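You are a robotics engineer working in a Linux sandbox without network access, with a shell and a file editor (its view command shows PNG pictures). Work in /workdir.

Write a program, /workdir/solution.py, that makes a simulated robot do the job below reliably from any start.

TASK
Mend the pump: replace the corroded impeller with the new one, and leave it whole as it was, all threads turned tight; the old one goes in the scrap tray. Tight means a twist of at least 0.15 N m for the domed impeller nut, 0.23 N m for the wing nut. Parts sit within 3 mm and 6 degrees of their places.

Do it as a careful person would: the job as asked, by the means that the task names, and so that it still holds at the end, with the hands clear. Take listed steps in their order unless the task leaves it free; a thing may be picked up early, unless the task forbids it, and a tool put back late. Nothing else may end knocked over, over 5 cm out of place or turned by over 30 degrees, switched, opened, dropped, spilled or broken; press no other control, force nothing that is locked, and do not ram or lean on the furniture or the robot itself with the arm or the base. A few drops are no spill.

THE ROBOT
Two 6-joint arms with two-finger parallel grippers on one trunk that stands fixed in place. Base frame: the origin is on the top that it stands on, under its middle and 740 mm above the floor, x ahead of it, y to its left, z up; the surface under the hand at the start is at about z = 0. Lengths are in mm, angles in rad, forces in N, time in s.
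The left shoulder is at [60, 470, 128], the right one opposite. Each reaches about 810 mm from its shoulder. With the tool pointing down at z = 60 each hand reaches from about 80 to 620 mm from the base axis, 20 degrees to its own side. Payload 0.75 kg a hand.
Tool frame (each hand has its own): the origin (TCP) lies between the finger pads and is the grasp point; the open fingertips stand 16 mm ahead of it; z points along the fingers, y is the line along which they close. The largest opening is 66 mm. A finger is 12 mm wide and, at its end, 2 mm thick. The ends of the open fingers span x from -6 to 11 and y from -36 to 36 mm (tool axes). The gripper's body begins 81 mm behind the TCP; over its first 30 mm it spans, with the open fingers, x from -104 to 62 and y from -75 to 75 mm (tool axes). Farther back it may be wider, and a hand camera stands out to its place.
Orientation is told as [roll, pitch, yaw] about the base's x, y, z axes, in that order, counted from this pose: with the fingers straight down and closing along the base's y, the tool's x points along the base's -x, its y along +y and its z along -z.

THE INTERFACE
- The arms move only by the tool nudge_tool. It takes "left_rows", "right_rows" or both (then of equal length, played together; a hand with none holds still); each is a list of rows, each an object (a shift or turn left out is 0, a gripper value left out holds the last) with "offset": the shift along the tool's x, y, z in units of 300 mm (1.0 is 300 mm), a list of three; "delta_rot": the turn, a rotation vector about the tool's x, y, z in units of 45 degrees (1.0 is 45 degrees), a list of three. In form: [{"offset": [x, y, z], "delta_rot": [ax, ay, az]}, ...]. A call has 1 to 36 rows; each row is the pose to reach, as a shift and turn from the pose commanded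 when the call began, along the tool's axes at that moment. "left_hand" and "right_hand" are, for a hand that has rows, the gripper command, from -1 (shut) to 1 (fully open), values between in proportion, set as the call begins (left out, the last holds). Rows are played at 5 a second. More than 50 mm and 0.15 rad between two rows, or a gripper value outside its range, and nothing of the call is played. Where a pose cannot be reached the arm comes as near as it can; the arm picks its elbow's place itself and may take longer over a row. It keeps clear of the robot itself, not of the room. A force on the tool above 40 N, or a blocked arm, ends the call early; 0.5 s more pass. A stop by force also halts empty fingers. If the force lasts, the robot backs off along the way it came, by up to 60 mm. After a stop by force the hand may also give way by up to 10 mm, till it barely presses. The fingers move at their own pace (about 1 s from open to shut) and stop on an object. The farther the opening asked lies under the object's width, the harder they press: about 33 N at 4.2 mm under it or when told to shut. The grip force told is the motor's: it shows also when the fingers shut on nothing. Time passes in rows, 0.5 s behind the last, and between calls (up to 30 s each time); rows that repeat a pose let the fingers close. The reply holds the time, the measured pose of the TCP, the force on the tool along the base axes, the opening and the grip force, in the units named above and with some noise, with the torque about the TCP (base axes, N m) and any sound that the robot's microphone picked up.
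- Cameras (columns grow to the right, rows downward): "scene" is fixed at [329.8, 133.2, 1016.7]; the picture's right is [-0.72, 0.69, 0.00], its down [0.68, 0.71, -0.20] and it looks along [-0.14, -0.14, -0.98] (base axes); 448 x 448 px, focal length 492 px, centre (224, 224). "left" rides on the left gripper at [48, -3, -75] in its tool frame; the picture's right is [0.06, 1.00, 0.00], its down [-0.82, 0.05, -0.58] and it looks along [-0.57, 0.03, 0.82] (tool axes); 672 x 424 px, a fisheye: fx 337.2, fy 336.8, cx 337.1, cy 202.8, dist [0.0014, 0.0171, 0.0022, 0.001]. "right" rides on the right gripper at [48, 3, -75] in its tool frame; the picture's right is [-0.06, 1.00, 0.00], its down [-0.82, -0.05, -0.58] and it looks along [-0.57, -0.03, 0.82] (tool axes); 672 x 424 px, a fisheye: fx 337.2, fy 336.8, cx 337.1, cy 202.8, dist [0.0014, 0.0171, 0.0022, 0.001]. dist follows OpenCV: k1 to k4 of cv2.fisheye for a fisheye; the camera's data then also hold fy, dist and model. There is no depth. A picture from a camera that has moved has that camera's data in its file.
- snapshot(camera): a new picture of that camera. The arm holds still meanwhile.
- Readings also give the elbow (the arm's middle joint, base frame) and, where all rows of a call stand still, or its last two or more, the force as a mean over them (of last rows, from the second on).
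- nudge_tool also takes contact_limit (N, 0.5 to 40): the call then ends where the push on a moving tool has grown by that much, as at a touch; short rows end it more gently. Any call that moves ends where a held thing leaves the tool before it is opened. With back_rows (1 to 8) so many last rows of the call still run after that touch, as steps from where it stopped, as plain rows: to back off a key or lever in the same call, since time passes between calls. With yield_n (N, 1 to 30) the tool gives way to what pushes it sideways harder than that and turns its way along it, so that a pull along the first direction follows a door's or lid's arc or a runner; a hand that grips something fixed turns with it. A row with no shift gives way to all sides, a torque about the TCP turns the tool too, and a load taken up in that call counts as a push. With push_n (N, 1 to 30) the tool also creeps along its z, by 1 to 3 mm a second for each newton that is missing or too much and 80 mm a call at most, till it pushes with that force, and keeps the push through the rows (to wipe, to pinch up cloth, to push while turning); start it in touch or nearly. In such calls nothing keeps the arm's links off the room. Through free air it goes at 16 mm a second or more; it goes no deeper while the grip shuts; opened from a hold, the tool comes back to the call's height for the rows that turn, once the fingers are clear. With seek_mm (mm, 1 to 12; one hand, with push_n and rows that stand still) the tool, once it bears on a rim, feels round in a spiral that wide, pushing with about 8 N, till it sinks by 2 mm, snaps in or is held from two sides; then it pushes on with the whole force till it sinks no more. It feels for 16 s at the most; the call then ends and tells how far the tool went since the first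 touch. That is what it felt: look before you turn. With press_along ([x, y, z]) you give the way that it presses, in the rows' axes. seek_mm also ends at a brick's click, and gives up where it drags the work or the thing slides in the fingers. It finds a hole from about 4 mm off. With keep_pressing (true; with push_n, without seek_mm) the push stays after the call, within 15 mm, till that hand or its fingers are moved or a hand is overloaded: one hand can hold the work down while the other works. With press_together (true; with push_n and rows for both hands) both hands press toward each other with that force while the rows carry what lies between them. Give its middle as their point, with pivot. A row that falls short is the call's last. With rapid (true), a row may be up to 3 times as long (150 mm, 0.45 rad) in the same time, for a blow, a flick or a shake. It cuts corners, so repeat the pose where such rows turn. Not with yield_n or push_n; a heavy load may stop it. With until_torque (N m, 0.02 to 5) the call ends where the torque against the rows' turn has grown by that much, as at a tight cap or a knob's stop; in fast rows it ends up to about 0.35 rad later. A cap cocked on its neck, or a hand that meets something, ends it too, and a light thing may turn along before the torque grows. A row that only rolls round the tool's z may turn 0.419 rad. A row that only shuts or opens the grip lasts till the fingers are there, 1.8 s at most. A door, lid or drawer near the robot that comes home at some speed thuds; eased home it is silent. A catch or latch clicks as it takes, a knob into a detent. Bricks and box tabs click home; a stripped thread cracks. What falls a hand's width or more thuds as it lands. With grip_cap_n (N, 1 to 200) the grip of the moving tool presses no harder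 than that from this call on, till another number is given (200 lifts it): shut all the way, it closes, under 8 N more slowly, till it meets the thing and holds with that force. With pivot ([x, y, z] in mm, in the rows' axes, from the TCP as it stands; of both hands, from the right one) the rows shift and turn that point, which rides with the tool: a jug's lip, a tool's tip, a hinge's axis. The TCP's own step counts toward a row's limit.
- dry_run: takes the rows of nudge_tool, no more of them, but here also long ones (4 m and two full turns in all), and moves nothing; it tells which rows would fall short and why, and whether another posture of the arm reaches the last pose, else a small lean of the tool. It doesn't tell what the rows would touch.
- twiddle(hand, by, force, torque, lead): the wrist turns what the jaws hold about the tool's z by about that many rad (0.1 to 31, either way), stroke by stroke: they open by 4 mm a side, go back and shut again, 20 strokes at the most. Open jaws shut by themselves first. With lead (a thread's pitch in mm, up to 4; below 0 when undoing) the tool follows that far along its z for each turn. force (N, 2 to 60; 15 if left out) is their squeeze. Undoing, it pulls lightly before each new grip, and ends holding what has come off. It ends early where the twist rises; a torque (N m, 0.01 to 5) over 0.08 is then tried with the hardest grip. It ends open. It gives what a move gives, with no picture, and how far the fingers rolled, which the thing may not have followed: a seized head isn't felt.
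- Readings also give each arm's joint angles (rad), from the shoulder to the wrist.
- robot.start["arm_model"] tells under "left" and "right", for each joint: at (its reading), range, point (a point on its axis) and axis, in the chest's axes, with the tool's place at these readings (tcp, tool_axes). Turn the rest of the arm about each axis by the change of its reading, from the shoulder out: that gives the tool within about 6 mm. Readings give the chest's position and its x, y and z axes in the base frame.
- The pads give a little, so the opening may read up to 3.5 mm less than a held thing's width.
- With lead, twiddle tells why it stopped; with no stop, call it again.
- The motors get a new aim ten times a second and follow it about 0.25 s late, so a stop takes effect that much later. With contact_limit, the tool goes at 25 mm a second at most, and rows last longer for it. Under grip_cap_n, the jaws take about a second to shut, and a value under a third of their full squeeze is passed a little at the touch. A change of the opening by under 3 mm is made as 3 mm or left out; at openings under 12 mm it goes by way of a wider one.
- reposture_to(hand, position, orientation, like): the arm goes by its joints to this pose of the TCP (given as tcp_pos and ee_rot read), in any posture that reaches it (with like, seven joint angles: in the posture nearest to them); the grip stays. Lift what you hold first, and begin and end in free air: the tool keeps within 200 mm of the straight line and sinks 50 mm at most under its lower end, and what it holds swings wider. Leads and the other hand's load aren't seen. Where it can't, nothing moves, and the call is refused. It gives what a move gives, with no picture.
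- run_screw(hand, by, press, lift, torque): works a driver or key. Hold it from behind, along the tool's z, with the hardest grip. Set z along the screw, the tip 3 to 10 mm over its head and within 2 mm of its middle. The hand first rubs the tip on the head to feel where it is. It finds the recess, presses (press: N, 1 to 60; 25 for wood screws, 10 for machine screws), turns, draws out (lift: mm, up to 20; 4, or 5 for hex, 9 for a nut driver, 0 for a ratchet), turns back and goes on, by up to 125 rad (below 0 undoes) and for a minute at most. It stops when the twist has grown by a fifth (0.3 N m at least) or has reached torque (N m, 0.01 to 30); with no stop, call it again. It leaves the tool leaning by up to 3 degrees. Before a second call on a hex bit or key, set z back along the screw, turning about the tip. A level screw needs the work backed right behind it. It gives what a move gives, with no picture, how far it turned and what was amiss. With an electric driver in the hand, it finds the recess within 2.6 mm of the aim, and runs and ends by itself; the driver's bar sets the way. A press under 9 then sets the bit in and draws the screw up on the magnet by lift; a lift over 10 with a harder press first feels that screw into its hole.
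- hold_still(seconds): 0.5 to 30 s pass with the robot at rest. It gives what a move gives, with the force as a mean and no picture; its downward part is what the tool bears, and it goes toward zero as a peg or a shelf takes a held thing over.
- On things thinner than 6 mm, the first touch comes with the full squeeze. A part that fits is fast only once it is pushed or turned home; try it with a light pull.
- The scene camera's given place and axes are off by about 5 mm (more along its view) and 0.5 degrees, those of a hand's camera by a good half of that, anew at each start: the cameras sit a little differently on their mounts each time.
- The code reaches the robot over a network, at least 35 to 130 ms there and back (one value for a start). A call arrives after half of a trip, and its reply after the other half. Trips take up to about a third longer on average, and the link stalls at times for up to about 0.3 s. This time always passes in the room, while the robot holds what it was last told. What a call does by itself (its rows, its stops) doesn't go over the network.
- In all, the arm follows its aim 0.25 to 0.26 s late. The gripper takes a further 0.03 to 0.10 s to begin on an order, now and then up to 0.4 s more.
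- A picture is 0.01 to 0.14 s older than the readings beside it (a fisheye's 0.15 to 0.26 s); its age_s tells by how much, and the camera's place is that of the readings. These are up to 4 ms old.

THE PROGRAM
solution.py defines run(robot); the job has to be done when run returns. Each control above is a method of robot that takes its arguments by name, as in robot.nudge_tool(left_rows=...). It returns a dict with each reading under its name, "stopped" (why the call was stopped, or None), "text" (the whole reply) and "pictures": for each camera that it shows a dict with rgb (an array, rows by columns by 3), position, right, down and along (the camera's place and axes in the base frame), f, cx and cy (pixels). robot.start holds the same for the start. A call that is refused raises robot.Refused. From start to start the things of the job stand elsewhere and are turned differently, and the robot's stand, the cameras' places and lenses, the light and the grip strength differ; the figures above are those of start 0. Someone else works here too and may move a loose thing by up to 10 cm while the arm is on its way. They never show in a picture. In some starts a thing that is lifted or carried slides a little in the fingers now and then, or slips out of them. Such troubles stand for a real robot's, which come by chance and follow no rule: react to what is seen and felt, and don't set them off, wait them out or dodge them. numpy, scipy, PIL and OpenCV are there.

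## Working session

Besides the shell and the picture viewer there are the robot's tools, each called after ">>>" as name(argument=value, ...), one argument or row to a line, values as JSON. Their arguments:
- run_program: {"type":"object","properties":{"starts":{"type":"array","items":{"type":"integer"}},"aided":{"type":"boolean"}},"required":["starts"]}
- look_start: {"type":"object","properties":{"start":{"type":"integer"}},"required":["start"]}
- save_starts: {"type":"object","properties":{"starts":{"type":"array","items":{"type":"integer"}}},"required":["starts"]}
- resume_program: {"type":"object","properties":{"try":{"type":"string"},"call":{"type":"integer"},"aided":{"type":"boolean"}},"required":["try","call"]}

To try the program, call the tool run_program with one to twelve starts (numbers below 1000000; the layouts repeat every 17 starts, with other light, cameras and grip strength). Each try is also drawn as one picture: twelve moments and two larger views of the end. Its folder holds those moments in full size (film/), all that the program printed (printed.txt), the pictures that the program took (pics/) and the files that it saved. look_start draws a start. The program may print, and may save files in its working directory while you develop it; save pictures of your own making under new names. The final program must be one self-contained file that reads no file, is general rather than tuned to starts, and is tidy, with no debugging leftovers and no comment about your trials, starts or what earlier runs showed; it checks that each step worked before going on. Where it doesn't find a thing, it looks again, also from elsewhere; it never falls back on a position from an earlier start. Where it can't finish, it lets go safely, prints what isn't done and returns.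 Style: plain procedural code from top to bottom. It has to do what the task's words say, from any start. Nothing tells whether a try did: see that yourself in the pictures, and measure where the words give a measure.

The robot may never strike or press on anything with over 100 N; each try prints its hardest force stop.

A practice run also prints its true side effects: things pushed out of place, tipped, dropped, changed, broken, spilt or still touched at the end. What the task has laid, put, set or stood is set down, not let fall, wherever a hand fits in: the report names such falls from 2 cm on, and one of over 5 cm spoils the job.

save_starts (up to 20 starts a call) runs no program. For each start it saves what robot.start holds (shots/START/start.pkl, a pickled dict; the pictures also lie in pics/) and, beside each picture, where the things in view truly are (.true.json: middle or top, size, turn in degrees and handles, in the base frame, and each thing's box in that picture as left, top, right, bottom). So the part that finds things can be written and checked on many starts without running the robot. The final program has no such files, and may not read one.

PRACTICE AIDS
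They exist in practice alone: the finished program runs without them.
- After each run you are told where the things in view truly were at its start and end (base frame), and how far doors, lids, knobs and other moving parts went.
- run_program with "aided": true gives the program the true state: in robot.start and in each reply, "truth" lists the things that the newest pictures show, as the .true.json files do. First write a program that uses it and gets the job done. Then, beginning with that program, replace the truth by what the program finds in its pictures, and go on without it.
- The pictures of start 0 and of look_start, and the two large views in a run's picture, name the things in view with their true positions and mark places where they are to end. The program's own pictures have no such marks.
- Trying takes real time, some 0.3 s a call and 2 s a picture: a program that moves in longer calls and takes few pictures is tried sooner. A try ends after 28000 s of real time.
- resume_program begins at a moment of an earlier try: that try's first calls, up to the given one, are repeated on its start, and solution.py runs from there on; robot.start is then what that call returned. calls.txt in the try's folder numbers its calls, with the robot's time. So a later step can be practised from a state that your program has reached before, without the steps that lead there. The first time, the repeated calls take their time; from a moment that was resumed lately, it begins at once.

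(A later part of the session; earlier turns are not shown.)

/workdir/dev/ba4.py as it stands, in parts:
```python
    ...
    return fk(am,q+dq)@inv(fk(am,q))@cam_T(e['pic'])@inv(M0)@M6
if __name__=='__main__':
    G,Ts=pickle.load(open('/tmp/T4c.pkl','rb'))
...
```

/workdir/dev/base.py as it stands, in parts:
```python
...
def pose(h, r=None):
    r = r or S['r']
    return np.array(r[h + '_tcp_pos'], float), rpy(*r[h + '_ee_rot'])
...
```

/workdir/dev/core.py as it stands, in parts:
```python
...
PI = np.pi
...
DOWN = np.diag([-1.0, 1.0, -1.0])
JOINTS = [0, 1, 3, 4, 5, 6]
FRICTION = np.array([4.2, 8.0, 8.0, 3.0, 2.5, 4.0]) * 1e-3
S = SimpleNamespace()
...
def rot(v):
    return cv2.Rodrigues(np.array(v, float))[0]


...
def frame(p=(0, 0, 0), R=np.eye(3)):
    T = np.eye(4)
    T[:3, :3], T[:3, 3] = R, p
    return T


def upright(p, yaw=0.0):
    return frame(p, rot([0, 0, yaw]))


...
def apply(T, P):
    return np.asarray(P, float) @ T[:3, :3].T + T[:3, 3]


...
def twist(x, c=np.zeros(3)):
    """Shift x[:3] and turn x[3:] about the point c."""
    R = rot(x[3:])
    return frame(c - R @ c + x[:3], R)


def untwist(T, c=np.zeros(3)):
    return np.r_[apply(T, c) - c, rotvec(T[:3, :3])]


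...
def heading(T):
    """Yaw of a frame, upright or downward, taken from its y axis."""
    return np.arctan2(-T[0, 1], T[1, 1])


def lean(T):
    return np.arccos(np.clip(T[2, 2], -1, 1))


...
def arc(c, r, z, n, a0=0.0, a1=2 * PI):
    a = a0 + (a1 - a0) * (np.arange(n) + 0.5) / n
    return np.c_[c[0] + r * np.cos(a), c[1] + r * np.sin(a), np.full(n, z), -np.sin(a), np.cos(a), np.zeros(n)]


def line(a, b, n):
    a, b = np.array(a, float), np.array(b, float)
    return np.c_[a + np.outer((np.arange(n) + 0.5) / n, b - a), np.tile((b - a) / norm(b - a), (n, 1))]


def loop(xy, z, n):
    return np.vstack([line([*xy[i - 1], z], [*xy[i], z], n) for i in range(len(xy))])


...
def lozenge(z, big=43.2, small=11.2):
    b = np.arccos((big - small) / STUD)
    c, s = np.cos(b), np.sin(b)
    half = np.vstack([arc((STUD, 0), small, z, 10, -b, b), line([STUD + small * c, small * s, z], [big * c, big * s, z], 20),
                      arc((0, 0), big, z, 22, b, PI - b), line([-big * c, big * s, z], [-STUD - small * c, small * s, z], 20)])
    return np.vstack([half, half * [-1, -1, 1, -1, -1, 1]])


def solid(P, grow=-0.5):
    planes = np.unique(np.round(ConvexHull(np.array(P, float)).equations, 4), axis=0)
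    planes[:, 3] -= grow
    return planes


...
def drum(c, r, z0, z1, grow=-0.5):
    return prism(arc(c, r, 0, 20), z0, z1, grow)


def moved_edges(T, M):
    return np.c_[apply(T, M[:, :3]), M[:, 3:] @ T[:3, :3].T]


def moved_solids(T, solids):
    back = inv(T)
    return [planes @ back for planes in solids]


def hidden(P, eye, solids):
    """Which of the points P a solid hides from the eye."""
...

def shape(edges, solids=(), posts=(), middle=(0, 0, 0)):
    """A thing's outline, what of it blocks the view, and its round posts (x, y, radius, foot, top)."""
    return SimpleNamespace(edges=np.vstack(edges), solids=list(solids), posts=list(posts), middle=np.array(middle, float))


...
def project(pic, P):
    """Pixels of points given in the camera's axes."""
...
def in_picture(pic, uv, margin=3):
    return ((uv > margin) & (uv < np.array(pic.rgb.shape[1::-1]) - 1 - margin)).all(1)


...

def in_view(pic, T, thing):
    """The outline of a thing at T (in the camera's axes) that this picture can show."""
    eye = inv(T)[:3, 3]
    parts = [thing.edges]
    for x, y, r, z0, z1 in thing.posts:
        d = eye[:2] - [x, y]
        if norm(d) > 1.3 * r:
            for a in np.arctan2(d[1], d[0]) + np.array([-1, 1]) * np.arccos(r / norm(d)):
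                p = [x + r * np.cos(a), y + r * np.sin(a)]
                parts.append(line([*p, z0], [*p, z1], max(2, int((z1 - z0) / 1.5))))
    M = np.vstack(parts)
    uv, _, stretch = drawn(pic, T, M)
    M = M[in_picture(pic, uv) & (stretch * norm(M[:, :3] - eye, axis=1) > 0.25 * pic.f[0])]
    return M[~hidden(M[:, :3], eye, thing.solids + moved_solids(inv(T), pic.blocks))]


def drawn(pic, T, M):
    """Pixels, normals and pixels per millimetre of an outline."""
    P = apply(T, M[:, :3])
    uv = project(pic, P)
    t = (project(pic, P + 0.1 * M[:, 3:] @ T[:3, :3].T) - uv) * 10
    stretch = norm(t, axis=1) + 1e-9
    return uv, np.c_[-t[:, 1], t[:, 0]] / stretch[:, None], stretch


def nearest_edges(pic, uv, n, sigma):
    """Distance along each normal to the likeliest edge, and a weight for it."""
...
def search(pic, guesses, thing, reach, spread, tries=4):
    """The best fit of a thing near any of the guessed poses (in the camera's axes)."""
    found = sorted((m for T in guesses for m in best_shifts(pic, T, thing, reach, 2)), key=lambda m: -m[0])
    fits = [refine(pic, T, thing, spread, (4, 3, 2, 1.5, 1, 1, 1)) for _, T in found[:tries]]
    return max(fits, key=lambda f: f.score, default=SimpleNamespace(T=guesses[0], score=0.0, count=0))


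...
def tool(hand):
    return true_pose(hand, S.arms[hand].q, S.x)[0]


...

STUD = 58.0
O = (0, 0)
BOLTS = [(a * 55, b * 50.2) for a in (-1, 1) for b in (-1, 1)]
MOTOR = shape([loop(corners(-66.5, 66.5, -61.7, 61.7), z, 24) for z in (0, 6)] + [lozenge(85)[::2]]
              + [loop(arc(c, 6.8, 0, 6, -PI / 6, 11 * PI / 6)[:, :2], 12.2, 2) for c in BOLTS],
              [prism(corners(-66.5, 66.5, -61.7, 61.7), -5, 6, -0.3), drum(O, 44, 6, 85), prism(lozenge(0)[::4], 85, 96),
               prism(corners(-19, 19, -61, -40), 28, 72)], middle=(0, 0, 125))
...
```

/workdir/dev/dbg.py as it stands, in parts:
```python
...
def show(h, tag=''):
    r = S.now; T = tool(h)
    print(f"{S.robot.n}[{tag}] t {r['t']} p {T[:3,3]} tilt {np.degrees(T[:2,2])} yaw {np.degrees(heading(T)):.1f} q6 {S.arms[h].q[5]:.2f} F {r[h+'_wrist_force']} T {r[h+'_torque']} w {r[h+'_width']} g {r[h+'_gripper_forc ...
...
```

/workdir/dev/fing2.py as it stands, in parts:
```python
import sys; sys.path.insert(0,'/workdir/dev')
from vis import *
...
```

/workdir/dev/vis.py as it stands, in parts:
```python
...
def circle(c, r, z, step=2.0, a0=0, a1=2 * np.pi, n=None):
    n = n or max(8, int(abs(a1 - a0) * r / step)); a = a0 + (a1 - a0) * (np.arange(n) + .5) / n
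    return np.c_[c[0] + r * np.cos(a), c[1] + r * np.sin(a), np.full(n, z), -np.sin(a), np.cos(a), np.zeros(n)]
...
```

View /tmp/m.png

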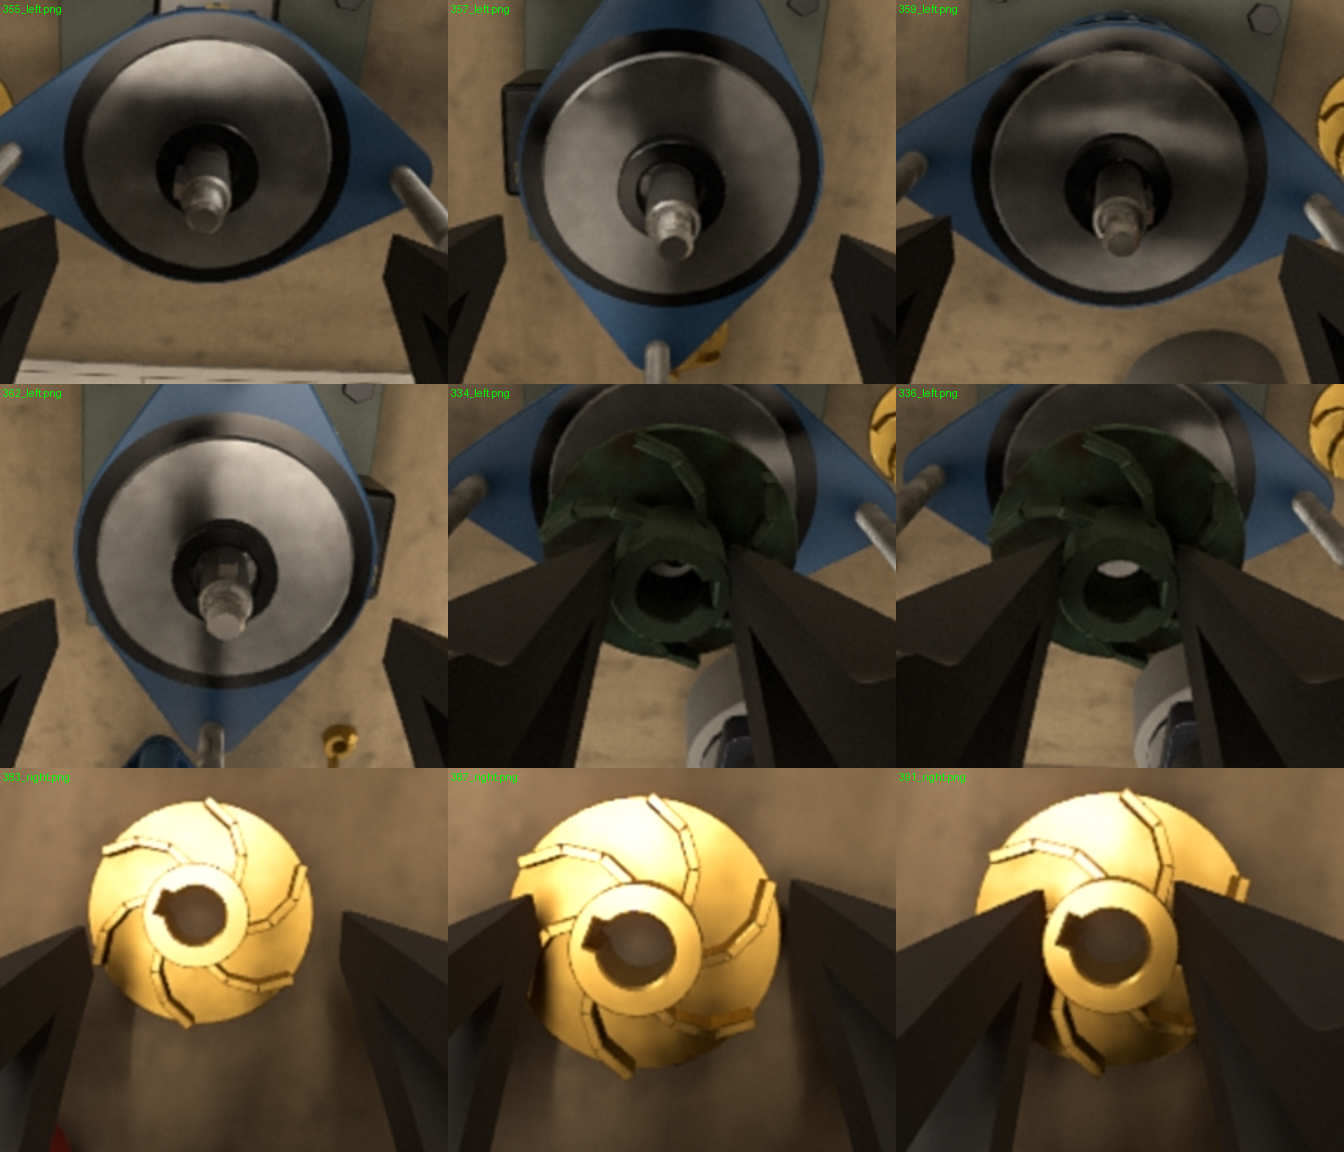

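```bash
cd /workdir; cat > dev/off.py <<'E'
"""Offline helpers: load logged pictures, draw models, fit model parameters."""
import sys, pickle, glob, types
sys.path.insert(0, '/workdir/dev')
import core
from core import *
np.set_printoptions(precision=2, suppress=True, linewidth=170)
def load(run):
    d = glob.glob(f'/workdir/runs/{run}*')[0]
    S.arms, S.chest = pickle.load(open(d + '/arms.pkl', 'rb'))
    f, out = open(d + '/pics.pkl', 'rb'), []
    while True:
        try: r = pickle.load(f)
        except EOFError: break
        p = SimpleNamespace(**r); p.rgb = cv2.imdecode(r['jpg'], 1); p.grain = None
        p.tones = cv2.GaussianBlur(16 * np.sqrt(p.rgb.astype(np.float32) + 4), (0, 0), 0.7)
        p.name = f'{run}:{len(out)}'; out.append(p)
    return out
def crop(pic, T, thing=None, half=22, size=300, mid=(0, 0, 0), gain=1):
    c = apply(T, mid); uv = project(pic, c)[0]; k = size / (2 * half * pic.f[0] / norm(c))
    A = np.array([[k, 0, size / 2 - k * uv[0]], [0, k, size / 2 - k * uv[1]]])
    im = cv2.warpAffine(np.ascontiguousarray(np.clip(pic.rgb[:, :, ::-1] * float(gain), 0, 255).astype(np.uint8)), A, (size, size), flags=cv2.INTER_CUBIC)
    if thing is not None:
        M = in_view(pic, T, thing)
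        if len(M):
            for u, v in project(pic, apply(T, M[:, :3])) @ A[:, :2].T + A[:, 2]: cv2.circle(im, (int(round(u)), int(round(v))), 0, (0, 255, 0), -1)
    cv2.putText(im, pic.name, (2, 12), 0, .4, (255, 255, 255)); return im
def sheet(ims, cols, name='/tmp/m.png'):
    ims = list(ims) + [np.zeros_like(ims[0])] * (-len(ims) % cols)
    cv2.imwrite(name, np.vstack([np.hstack(ims[i:i + cols]) for i in range(0, len(ims), cols)]))
def bundle(build, params, views, free=None, sigmas=(3, 2, 1.5, 1, 1)):
    """views: [pic, T (camera axes), spread6]; returns params, refined views, scores"""
    names = list(free or params); params = dict(params); T0 = [v[1] for v in views]; Ts = list(T0)
    for sigma in sigmas:
        th = build(**params); n = len(names); A = np.zeros((n + 6 * len(views),) * 2); b = np.zeros(len(A)); sc = []
        rows = []
        for i, (pic, _, spread) in enumerate(views):
            T = Ts[i]; allM = outline(inv(T)[:3, 3], th); M = in_view(pic, T, th)
            idx = [int(np.argmin(np.abs(allM - m).sum(1))) for m in M]
            uv, nn, _ = drawn(pic, T, M); off, w = nearest_edges(pic, uv, nn, sigma)
            J = np.zeros((len(M), len(A)))
            for k, nm in enumerate(names):
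                M2 = outline(inv(T)[:3, 3], build(**{**params, nm: params[nm] + 1e-3}))[idx]
                J[:, k] = ((project(pic, apply(T, M2[:, :3])) - uv) * nn).sum(1) / 1e-3
            for k, e in enumerate(np.diag([1e-2] * 3 + [1e-4] * 3)):
                J[:, n + 6 * i + k] = ((project(pic, apply(T @ twist(e, th.middle), M[:, :3])) - uv) * nn).sum(1) / e.sum()
            rows.append((J, off, w))
        prior = np.r_[np.full(n, 1.0), np.concatenate([1 / np.square(v[2]) for v in views])]
        x0 = np.r_[np.zeros(n), np.concatenate([untwist(inv(a) @ t, th.middle) for a, t in zip(T0, Ts)])]
        J, off, w0 = (np.concatenate([r[k] for r in rows]) for k in range(3)); x = np.zeros(len(A))
        for _ in range(6):
            w = .5 * w0 / (1 + ((off - J @ x) / (.5 * sigma)) ** 2) / sigma ** 2
            x = np.linalg.solve(J.T @ (J * w[:, None]) + np.diag(prior), J.T @ (w * off) - prior * x0)
        for k, nm in enumerate(names): params[nm] += x[k]
        Ts = [T @ twist(x[n + 6 * i:][:6], th.middle) for i, T in enumerate(Ts)]
        sc = [np.mean(np.sqrt(w) * np.exp(-.5 * ((o - j @ x) / .7) ** 2)) for j, o, w in rows]
    print({k: round(float(v), 2) for k, v in params.items()}); print('scores', np.array(sc))
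    return params, Ts
E
python3 - <<'E'
s=open('/workdir/dev/core.py').read()
a=s.index('def in_view(');b=s.index('def drawn(')
s=s[:a]+'''def outline(eye, thing):
    """A thing's edges, with the flanks of its round posts as the eye sees them."""
    parts = [thing.edges]
    for x, y, r, z0, z1 in thing.posts:
        d = eye[:2] - [x, y]
        if norm(d) > 1.3 * r:
            for a in np.arctan2(d[1], d[0]) + np.array([-1, 1]) * np.arccos(r / norm(d)):
                p = [x + r * np.cos(a), y + r * np.sin(a)]
                parts.append(line([*p, z0], [*p, z1], max(2, int((z1 - z0) / 1.5))))
    return np.vstack(parts)


def in_view(pic, T, thing):
    """The outline of a thing at T (in the camera's axes) that this picture can show."""
    eye = inv(T)[:3, 3]
    M = outline(eye, thing)
    uv, _, stretch = drawn(pic, T, M)
    M = M[in_picture(pic, uv) & (stretch * norm(M[:, :3] - eye, axis=1) > 0.25 * pic.f[0])]
    return M[~hidden(M[:, :3], eye, thing.solids + moved_solids(inv(T), pic.blocks))]


'''+s[b:]
open('/workdir/dev/core.py','w').write(s)
E
cat > /tmp/a.py <<'E'
import sys; sys.path.insert(0,'/workdir/dev')
from off import *
P=load('013')+load('014')+load('015')
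for p in P: print(p.name,p.tag,p.tool[:3,3].round(),round(np.degrees(heading(p.tool))),p.width,end=' | ')
def best(pos,names):
    ims=[]
    for p in P:
        if p.name in names: ims.append(crop(p,inv(p.pose)@upright(pos),mid=(0,0,10),gain=1.5))
    return ims
def vis(pos,since):
    out=[];go=False
    for p in P:
        go|=p.name==since
        T=inv(p.pose)@upright(pos);c=apply(T,[0,0,10])
        if go and c[2]>0 and in_picture(p,project(p,c),15)[0] and norm(c)<215 and not hidden(c[None],np.zeros(3),p.blocks)[0]: out.append(p.name)
    return out
a=[39.5,232,0];b=[90.5,198,0];d=[19,179,0]
ims=best(a,vis(a,'013:2'))+best(b,vis(b,'013:9'))+best(d,vis(d,'014:4'))
ims+=best([163,69,127],['014:0','014:1','013:26','013:27'])
print(len(ims)); sheet(ims[:24],5)
E
python3 /tmp/a.py
```

```text
013:0 wing [163. 128. 158.] 90 15.8 | 013:1 wing [163. 128. 170.] 90 15.8 | 013:2 wing [ 40. 232.  19.] -90 15.8 | 013:3 wing [ 40. 237.  48.] -90 41.0 | 013:4 wing [ 40. 238.  87.] -91 41.0 | 013:5 wing [162.  13. 174.] -90 41.0 | 013:6 wing [162.   9. 158.] 90 15.8 | 013:7 wing [162.   9. 168.] 90 15.8 | 013:8 wing [ 91. 200.  19.] -90 15.8 | 013:9 wing [ 91. 200.  49.] -90 40.7 | 013:10 wing [ 91. 201.  90.] -90 40.7 | 013:11 casing [159.  70. 197.] -180 54.7 | 013:12 casing [163.  69. 146.] -180 54.7 | 013:13 casing [163.  69. 146.] -180 35.3 | 013:14 casing [163.  68. 158.] 180 35.3 | 013:15 casing [163.  68. 169.] -180 35.3 | 013:16 casing [163.  69. 178.] 180 35.3 | 013:17 casing [163.  68. 189.] -180 35.3 | 013:18 casing [163.  69. 203.] 180 35.3 | 013:19 casing [189. 271.  50.] -180 35.3 | 013:20 casing [187. 275.  80.] -180 55.4 | 013:21 casing [187. 275. 118.] -180 55.4 | 013:22 open [145.  68. 207.] -1 65.9 | 013:23 open [163.  80. 190.] -90 65.9 | 013:24 open [173.  70.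 190.] -178 65.9 | 014:0 dome [163.  69. 171.] -90 36.0 | 014:1 dome [163.  69. 144.] -90 36.0 | 014:2 dome [163.  68. 163.] 90 18.7 | 014:3 dome [163.  69. 179.] 90 18.7 | 014:4 dome [ 19. 180.  22.] -90 18.7 | 014:5 dome [ 19. 179.  51.] -90 40.7 | 014:6 dome [ 20. 179.  91.] -90 40.7 | 014:7 old [158.  67. 172.] 1 65.9 | 014:8 old [163.  71. 157.] -90 65.9 | 014:9 old [163.  67. 164.] -178 65.9 | 014:10 old [163.  64. 175.] 90 65.9 | 015:0 oldgrip [163.  69. 139.] -180 40.0 | 015:1 oldgrip [163.  69. 138.] 180 22.0 | 015:2 oldgrip [163.  69. 146.] -180 22.0 | 015:3 oldgrip [163.  69. 156.] -180 22.0 | 015:4 oldgrip [163.  70. 165.] -180 22.0 | 015:5 oldgrip [163.  70. 176.] -180 22.0 | 015:6 oldgrip [-60. 251.  32.] -180 22.0 | 015:7 oldgrip [-57. 253.  62.] -180 45.0 | 015:8 oldgrip [-57. 251. 105.] -179 45.0 | 015:9 shaft [164.  72. 168.] 0 65.9 | 015:10 shaft [162.  69. 159.] -90 65.9 | 015:11 shaft [163.  69. 160.] -178 65.9 | 015:12 shaft [164.  69. 161.] 90 65.9 | 015:13 shaft [163.  59. 191.] 90 65.9 | 015:14 right [142.   2. 212.] 0 65.9 | 015:15 right [163. -13. 214.] 90 65.9 | 015:16 right [174.  -3. 221.] 172 65.9 | 015:17 new [185. -88. 143.] -78 45.0 | 015:18 new [181. -69.  86.] -78 45.0 | 015:19 new [179. -59.  58.] -78 45.0 | 015:20 new [177. -49.  31.] -77 45.0 | 015:21 new [176. -49.  30.] -77 22.3 | 015:22 new [175. -51.  47.] -77 22.3 | 015:23 new [ 199. -100.   67.] -77 45.4 | 015:24 new [ 205. -134.  163.] -77 45.4 | 16
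```

View /tmp/m.png

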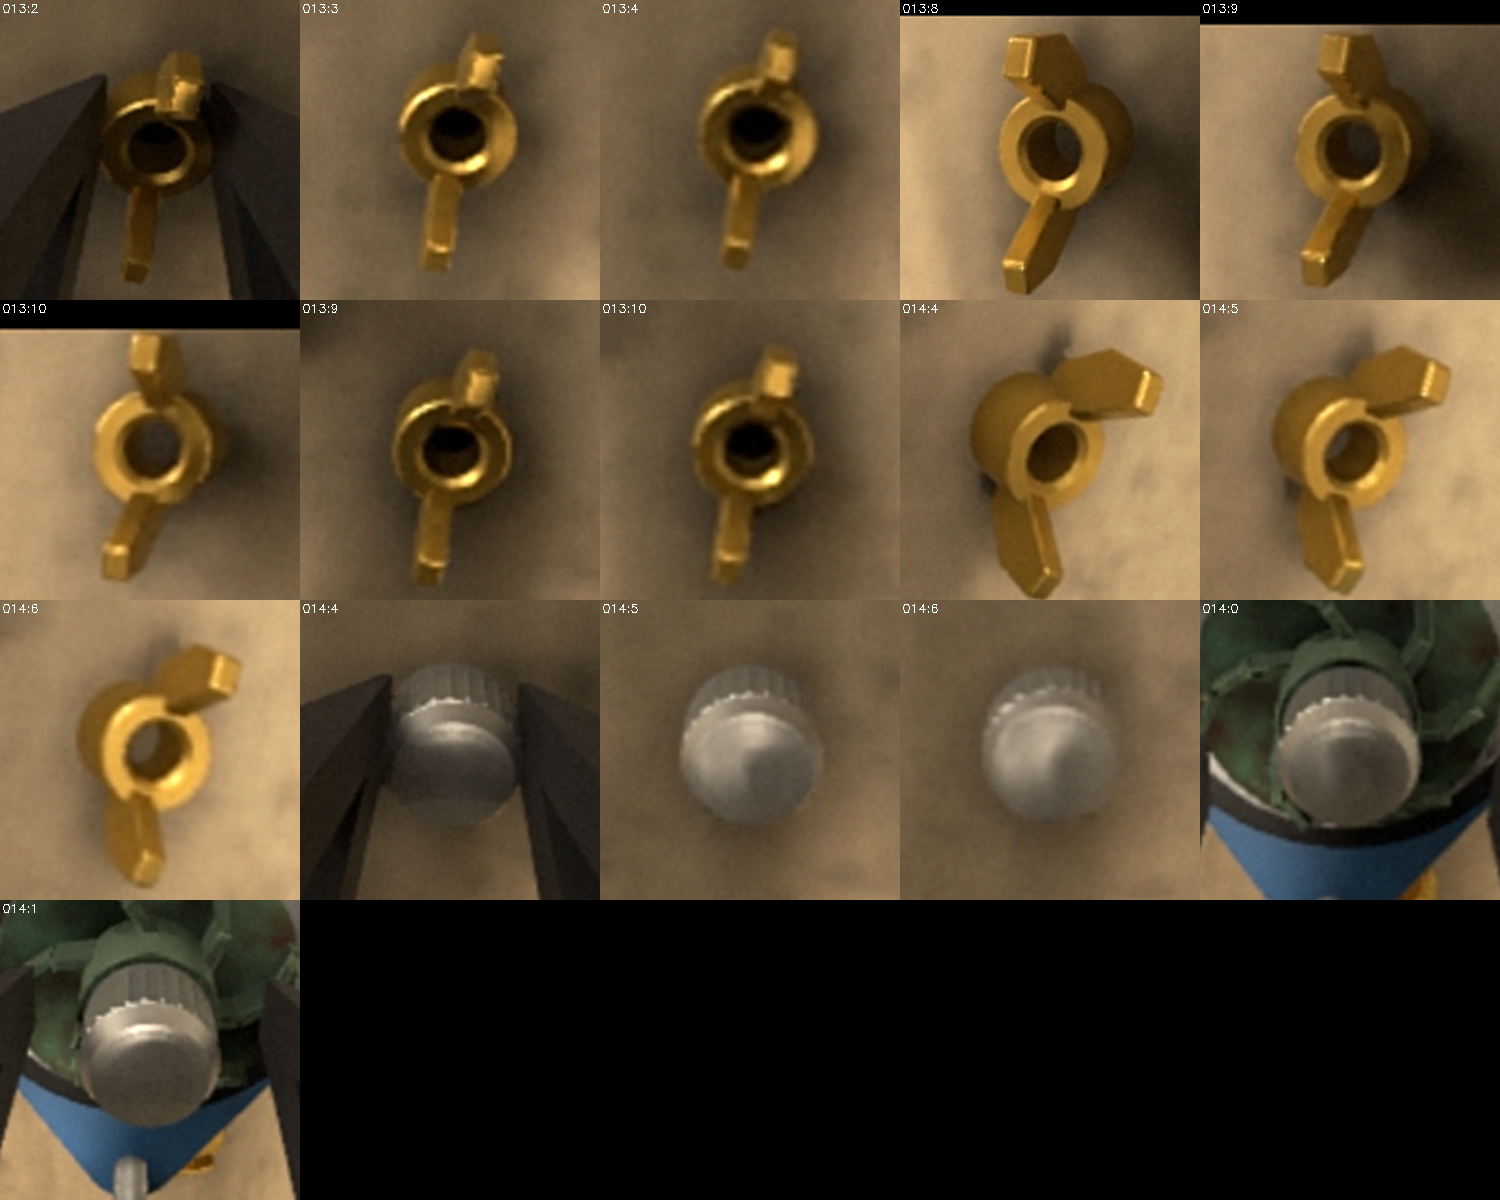

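```bash
cd /workdir; cat > /tmp/a.py <<'E'
import sys; sys.path.insert(0,'/workdir/dev')
from off import *
P={p.name:p for p in load('013')+load('014')+load('015')}
def rect(p,T,z,half,k):
    g=np.mgrid[-half:half:1/k,-half:half:1/k]; X=np.c_[g[1].ravel(),-g[0].ravel(),np.full(g[0].size,z)]
    uv=project(p,apply(inv(p.pose)@T,X)).reshape(*g[0].shape,2).astype(np.float32)
    im=cv2.remap(np.ascontiguousarray(p.rgb[:,:,::-1]),uv[...,0],uv[...,1],cv2.INTER_CUBIC)
    for a in range(-half//10*10,half+1,10):
        for b in range(-half//10*10,half+1,10): cv2.circle(im,(int((a+half)*k),int((b+half)*k)),1,(255,0,0),-1)
    return im
ims=[rect(P['015:18'],upright([176.8,-49,0],np.radians(167)),12,35,7),rect(P['015:19'],upright([176.8,-49,0],np.radians(167)),12,35,7),rect(P['015:9'],upright([163,69,0],-PI/2),100,49,5)]
sheet(ims,3)
E
python3 /tmp/a.py
```

```text
(no output)
```

View /tmp/m.png

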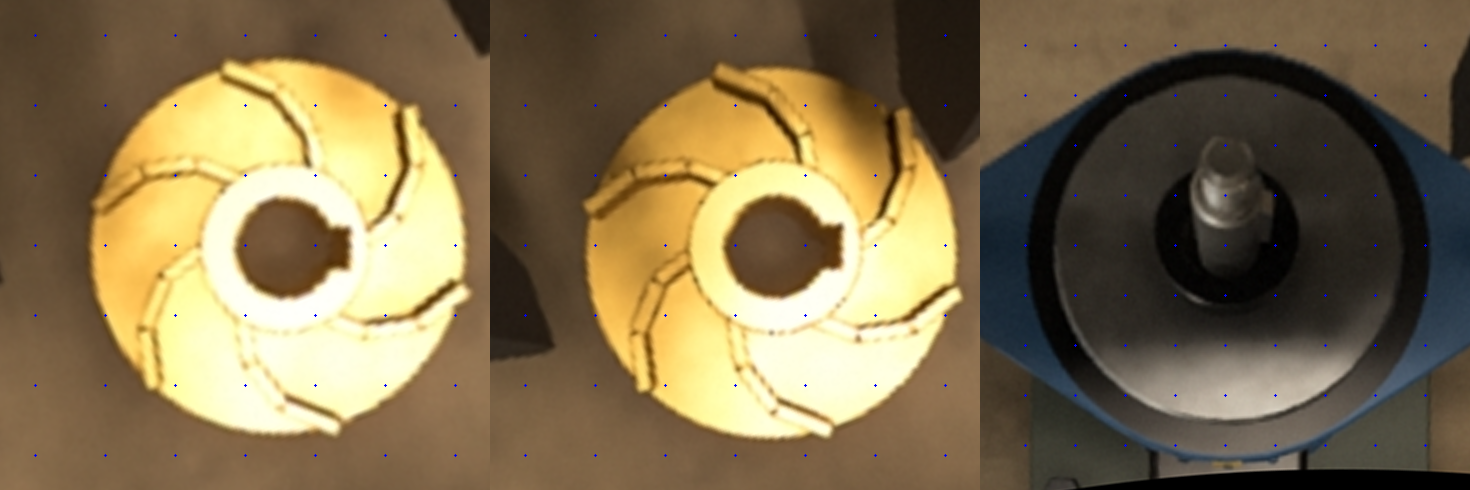

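```bash
cd /workdir; python3 - <<'E'
s=open('/workdir/dev/core.py').read()
s=s.replace('''def shape(edges, solids=(), posts=(), middle=(0, 0, 0)):
    """A thing's outline, what of it blocks the view, and its round posts (x, y, radius, foot, top)."""
    return SimpleNamespace(edges=np.vstack(edges), solids=list(solids), posts=list(posts), middle=np.array(middle, float))''','''def shape(edges, solids=(), posts=(), middle=(0, 0, 0), domes=()):
    """A thing's edges, what of it blocks the view, its round posts (x, y, radius, foot, top) and its domes (height, radius)."""
    return SimpleNamespace(edges=np.vstack(edges), solids=list(solids), posts=list(posts), middle=np.array(middle, float), domes=domes)''')
s=s.replace('''                parts.append(line([*p, z0], [*p, z1], max(2, int((z1 - z0) / 1.5))))
    return np.vstack(parts)''','''                parts.append(line([*p, z0], [*p, z1], 8))
    for z, r in thing.domes:
        d = eye - [0, 0, z]
        turn = np.cross([0, 0, 1], d) + 1e-9
        T = frame([0, 0, z], rot(turn / norm(turn) * np.arccos(d[2] / norm(d))))
        parts.append(moved_edges(T, arc(O, r * np.sqrt(1 - (r / norm(d)) ** 2), r * r / norm(d), 40)))
    return np.vstack(parts)''')
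s=s.replace("JOINTS = [0, 1, 3, 4, 5, 6]","O = (0, 0)\nJOINTS = [0, 1, 3, 4, 5, 6]").replace("STUD = 58.0\nO = (0, 0)\n","STUD = 58.0\n")
s=s.replace('''def loop(xy, z, n):''','''def chain(points, n):
    return np.vstack([line(a, b, n) for a, b in zip(points, points[1:])])


def loop(xy, z, n):''')
s=s.replace('''def moved_solids(''','''def repeated(M, n):
    """An outline n times round the z axis."""
    return np.vstack([moved_edges(upright([0, 0, 0], 2 * PI * k / n), M) for k in range(n)])


def moved_solids(''')
open('/workdir/dev/core.py','w').write(s)
E
cat > dev/fit1.py <<'E'
import sys; sys.path.insert(0,'/workdir/dev')
from off import *
P={p.name:p for p in load('013')+load('014')+load('015')}
def views(spec, th, reach=14, sp=(1.5,1.5,.7,.01,.01,.05)):
    V=[]
    for names,T in spec:
        for n in names.split():
            p=P[n]; f=search(p,[inv(p.pose)@T],th,reach,sp); 
            Tw=p.pose@f.T; c=apply(Tw,th.middle); e=p.pose[:3,3]; c=e+(c-e)*(T[2,3]+th.middle[2]-e[2])/(c[2]-e[2])
            V.append([p,inv(p.pose)@upright([c[0],c[1],T[2,3]],heading(Tw)),np.array(sp)])
    return V
def wing(r=8.4,h=10.4,ri=4.6,t=1.9,ax=6.5,bx=13.5,bz=22,cx=16.8,cz=20,dx=16.5,dz=13,ez=3):
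    prof=[(ax,h),(bx,bz),(cx,cz),(dx,dz),(8.4,ez)]
    e=[chain([(x,y,z) for x,z in prof],7) for y in (-t,t)]+[line((x,-t,z),(x,t,z),3) for x,z in prof[1:4]]
    w=[solid([(s*x,y,z) for x,z in prof for y in (-t,t)],-.3) for s in (-1,1)]
    return shape([arc(O,r,h,40),arc(O,r,0,40),arc(O,ri,h,24),repeated(np.vstack(e),2)],[drum(O,r,0,h,-.3)]+w,[(0,0,r,0,h)],(0,0,10))
def dome(r=9.8,h=11,z=10,R=9):
    return shape([arc(O,r,0,40),arc(O,r,h,40)],[drum(O,r,0,h,-.3),drum(O,7.5,h,16)],[(0,0,r,0,h)],(0,0,10),[(z,R)])
def imp(R=27,d=3,hub=12,top=20,bore=6.9,kw=3,kd=9.4,hv=12,hv2=12,t=1.25,r1=17,r2=22,r3=27,a0=0,a1=16,a2=32,a3=48):
    pts=[np.array([r*np.cos(np.radians(a)),r*np.sin(np.radians(a)),z]) for r,a,z in ((12,a0,hv),(r1,a1,hv+(hv2-hv)/3),(r2,a2,hv+(hv2-hv)*2/3),(r3,a3,hv2))]
    e=[];w=[]
    for a,b in zip(pts,pts[1:]):
        n=np.cross(b-a,[0,0,1]);n*=t/norm(n)
        e+=[line(a+n,b+n,4),line(a-n,b-n,4)]
    e.append(line(b+n,b-n,2))
    k=np.sqrt(bore**2-kw**2);b0=np.arcsin(kw/bore)
    return shape([arc(O,R,d,70),arc(O,hub,top,44),arc(O,bore,top,24,b0,2*PI-b0),chain([(k,kw,top),(kd,kw,top),(kd,-kw,top),(k,-kw,top)],4),repeated(np.vstack(e),6)],[drum(O,hub,0,top,-.3),drum(O,R,0,d,-.3)],[(0,0,hub,hv,top)],(0,0,15))
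import inspect
def dflt(f): return {k:float(v.default) for k,v in inspect.signature(f).parameters.items()}
ims=[]
def go(f,spec,half,free=None,**k):
    V=views(spec,f(),**k); prm,Ts=bundle(f,dflt(f),V,free); th=f(**prm)
    for v,T in zip(V,Ts):
        W=v[0].pose@T; print('  ',v[0].name,W[:3,3],np.degrees([heading(W),lean(W)]))
        ims.append(crop(v[0],T,th,half,300,th.middle,1.3))
if __name__=='__main__':
  go(wing,[('013:3 013:8 013:9 014:4 014:5 014:6',upright([39.5,232,0],np.radians(-100))),('013:10',upright([90.5,198,0],np.radians(-100))),('013:5',upright([162,11,127],-PI/2))],22)
  go(dome,[('014:4 014:5 014:6',upright([19,179,0])),('014:0 014:1 013:22 013:24',upright([163,69,127]))],18,sp=(1.5,1.5,.7,.01,.01,.001))
  go(imp,[('015:17 015:18 015:19 015:20',upright([176,-49,0],np.radians(167))),('015:23 015:24',upright([199,-85,0],np.radians(167))),('015:14 015:16',upright([176,-49,0],np.radians(167)))],33)
  sheet(ims,6)
E
python3 dev/fit1.py
```

```text
{'r': 8.42, 'h': 10.02, 'ri': 4.18, 't': 1.65, 'ax': 5.64, 'bx': 12.34, 'bz': 21.93, 'cx': 16.77, 'cz': 20.7, 'dx': 16.73, 'dz': 12.31, 'ez': 0.9}
scores [0.62 0.65 0.73 0.57 0.61 0.72 0.54 0.62]
   013:3 [ 40.48 234.36  -0.02] [-99.29   0.25]
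   013:8 [ 39.7  231.63  -0.28] [-100.04    0.27]
   013:9 [ 39.8  231.89  -0.08] [-100.11    0.25]
   014:4 [ 40.25 231.86   0.18] [-99.99   0.09]
   014:5 [ 40.27 232.24  -0.04] [-101.29    0.01]
   014:6 [ 40.51 232.43  -0.02] [-101.47    0.03]
   013:10 [ 90.47 197.79  -0.07] [-101.08    0.08]
   013:5 [162.    12.24 127.35] [-90.27   0.19]
{'r': 10.06, 'h': 12.27, 'z': 11.31, 'R': 9.92}
scores [0.4  0.55 0.5  0.62 0.35 0.37 0.45]
   014:4 [ 19.37 178.55   0.06] [-0.    0.04]
   014:5 [ 19.08 178.77   0.03] [-0.    0.06]
   014:6 [ 19.34 179.03  -0.03] [-0.    0.09]
   014:0 [162.76  68.45 127.58] [-0.    0.08]
   014:1 [162.94  73.59 126.76] [0.   0.13]
   013:22 [166.27  68.07 126.86] [0.  0.1]
   013:24 [159.7   67.46 126.72] [0.   0.08]
{'R': 27.75, 'd': 5.34, 'hub': 10.96, 'top': 22.04, 'bore': 6.62, 'kw': 3.0, 'kd': 8.66, 'hv': 10.47, 'hv2': 10.39, 't': 0.64, 'r1': 16.69, 'r2': 21.54, 'r3': 27.1, 'a0': 0.27, 'a1': 17.47, 'a2': 30.74, 'a3': 49.09}
scores [0.7  0.83 0.81 0.58 0.82 0.69 0.57 0.58]
   015:17 [171.83 -48.71  -0.12] [169.42   0.25]
   015:18 [171.98 -47.64  -0.15] [168.89   0.21]
   015:19 [171.79 -47.07  -0.12] [168.93   0.23]
   015:20 [171.79 -46.81   0.41] [164.2    0.22]
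   015:23 [195.99 -83.12  -0.15] [169.28   0.36]
   015:24 [195.92 -84.64   0.03] [169.04   0.1 ]
   015:14 [181.29 -50.3    0.08] [165.53   0.2 ]
   015:16 [172.27 -52.57   0.08] [167.12   0.08]
```

View /tmp/m.png

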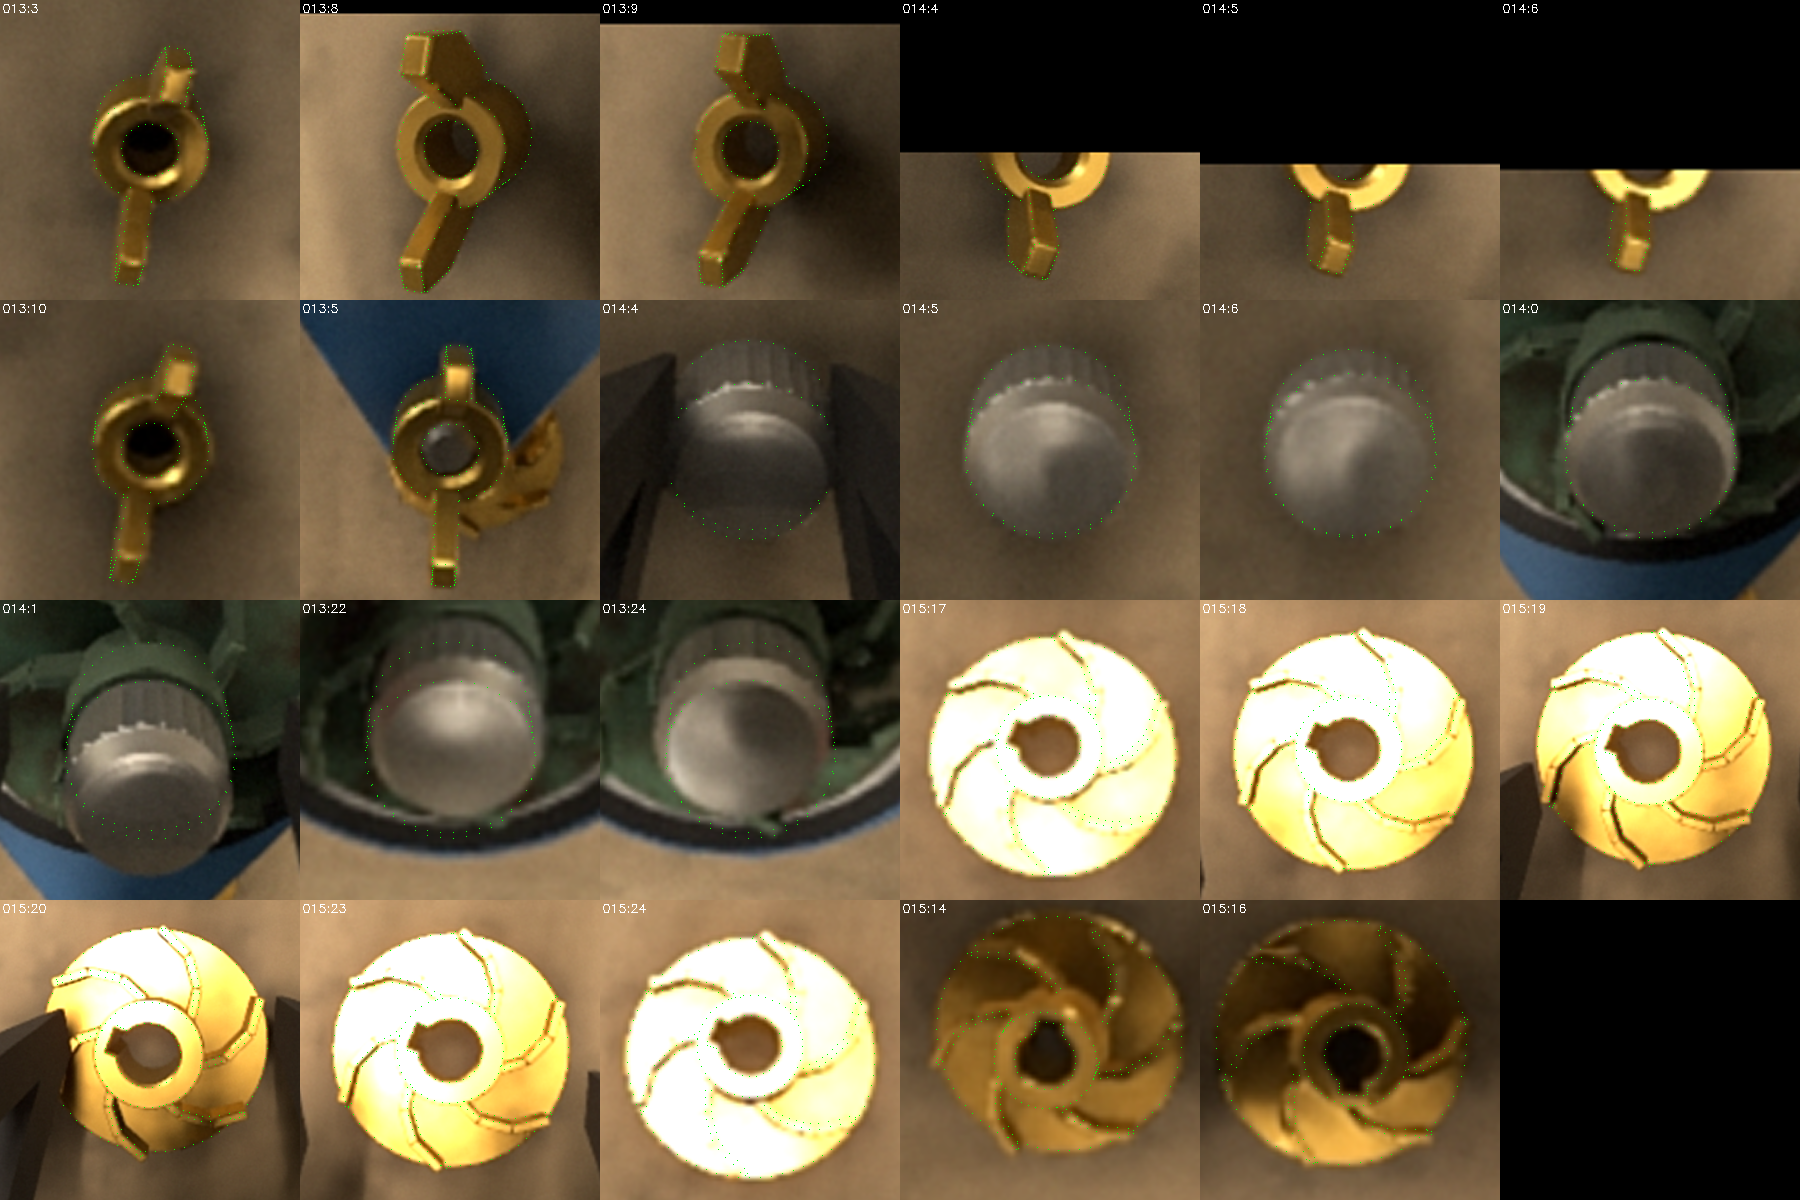

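```bash
cd /workdir; cat > dev/fit2.py <<'E'
from fit1 import *
def opened(big=43.2,small=11.2,g=40,gz=97,s=34.5,sz=100,sr=3.9,st=136,tr=3.3,hr=6,hz=125,t=137,seal=14,sealz=107,X=58):
    studs=[(X,0),(-X,0)]
    return shape([MOTOR.edges,lozenge(96,big,small),arc(O,g,gz,80),arc(O,s,sz,80),arc(O,seal,sealz,30),arc(O,tr,t,16),arc(O,hr,hz,20)]+[arc(c,tr,st,16) for c in studs],
      MOTOR.solids+[drum(c,sr,96,st-.8,-.3) for c in studs]+[drum(O,hr,96,hz,-.3),drum(O,sr,96,t-.8,-.3),drum(O,s,96,sz,-.3)],
      [(*c,sr,98,st-1) for c in studs]+[(0,0,hr,108,hz-1),(0,0,sr,hz+2,t-1)],(0,0,120))
V=[[P[n],inv(P[n].pose)@upright([P[n].x[28],P[n].x[29],0],P[n].x[30]),np.array([1,1,.7,.004,.004,.004])] for n in '015:9 015:10 015:11 015:12 015:13'.split()]
prm,Ts=bundle(opened,dflt(opened),V,sigmas=(4,4,3,3,2,1.5,1,1)); th=opened(**prm)
for v,T in zip(V,Ts):
    print(untwist(inv(v[1])@T,th.middle)*[1,1,1,57,57,57]); ims.append(crop(v[0],T,th,62,500,th.middle,1.3))
sheet(ims[:3]+ims[4:],2)
def dome2(r=10,h=11,r2=8.3,h2=13.5,z=10.7,R=8.3):
    return shape([arc(O,r,0,40),arc(O,r,h,40),arc(O,r2,h2,30)],[drum(O,r,0,h,-.3),drum(O,7,h,16)],[(0,0,r,0,h)],(0,0,10),[(z,R)])
V=[[P[n],inv(P[n].pose)@upright([P[n].x[28],P[n].x[29],127]),np.array([.5,.5,.3,.003,.003,.003])] for n in '014:0 014:1 013:22 013:23 013:24'.split()]+[[P[n],inv(P[n].pose)@upright([19.3,178.8,0]),np.array([.7,.7,.5,.004,.004,.004])] for n in '014:4 014:5 014:6'.split()]
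prm,Ts=bundle(dome2,dflt(dome2),V,sigmas=(3,3,2,1.5,1,1)); th=dome2(**prm)
sheet([crop(v[0],T,th,16,300,th.middle,1.3) for v,T in zip(V,Ts)],4,'/tmp/m2.png')
E
cd dev; python3 fit2.py
```

```text
{'big': 41.56, 'small': 10.8, 'g': 41.32, 'gz': 95.95, 's': 35.45, 'sz': 97.64, 'sr': 4.04, 'st': 138.11, 'tr': 2.9, 'hr': 6.13, 'hz': 125.66, 't': 137.48, 'seal': 13.59, 'sealz': 107.23, 'X': 57.87}
scores [0.69 0.73 0.69 0.69 0.7 ]
[ 0.71 -0.23  0.22 -0.02  0.09  0.01]
[ 0.41 -0.05 -0.73 -0.03  0.04 -0.04]
[ 0.02  0.27  0.14 -0.2  -0.01  0.09]
[ 0.29  0.28 -0.49 -0.21  0.08 -0.01]
[ 0.15 -0.11 -0.38 -0.14  0.05  0.03]
{'r': 10.23, 'h': 12.85, 'r2': 8.57, 'h2': 16.52, 'z': 10.97, 'R': 10.21}
scores [0.65 0.66 0.69 0.71 0.72 0.5  0.53 0.47]
```

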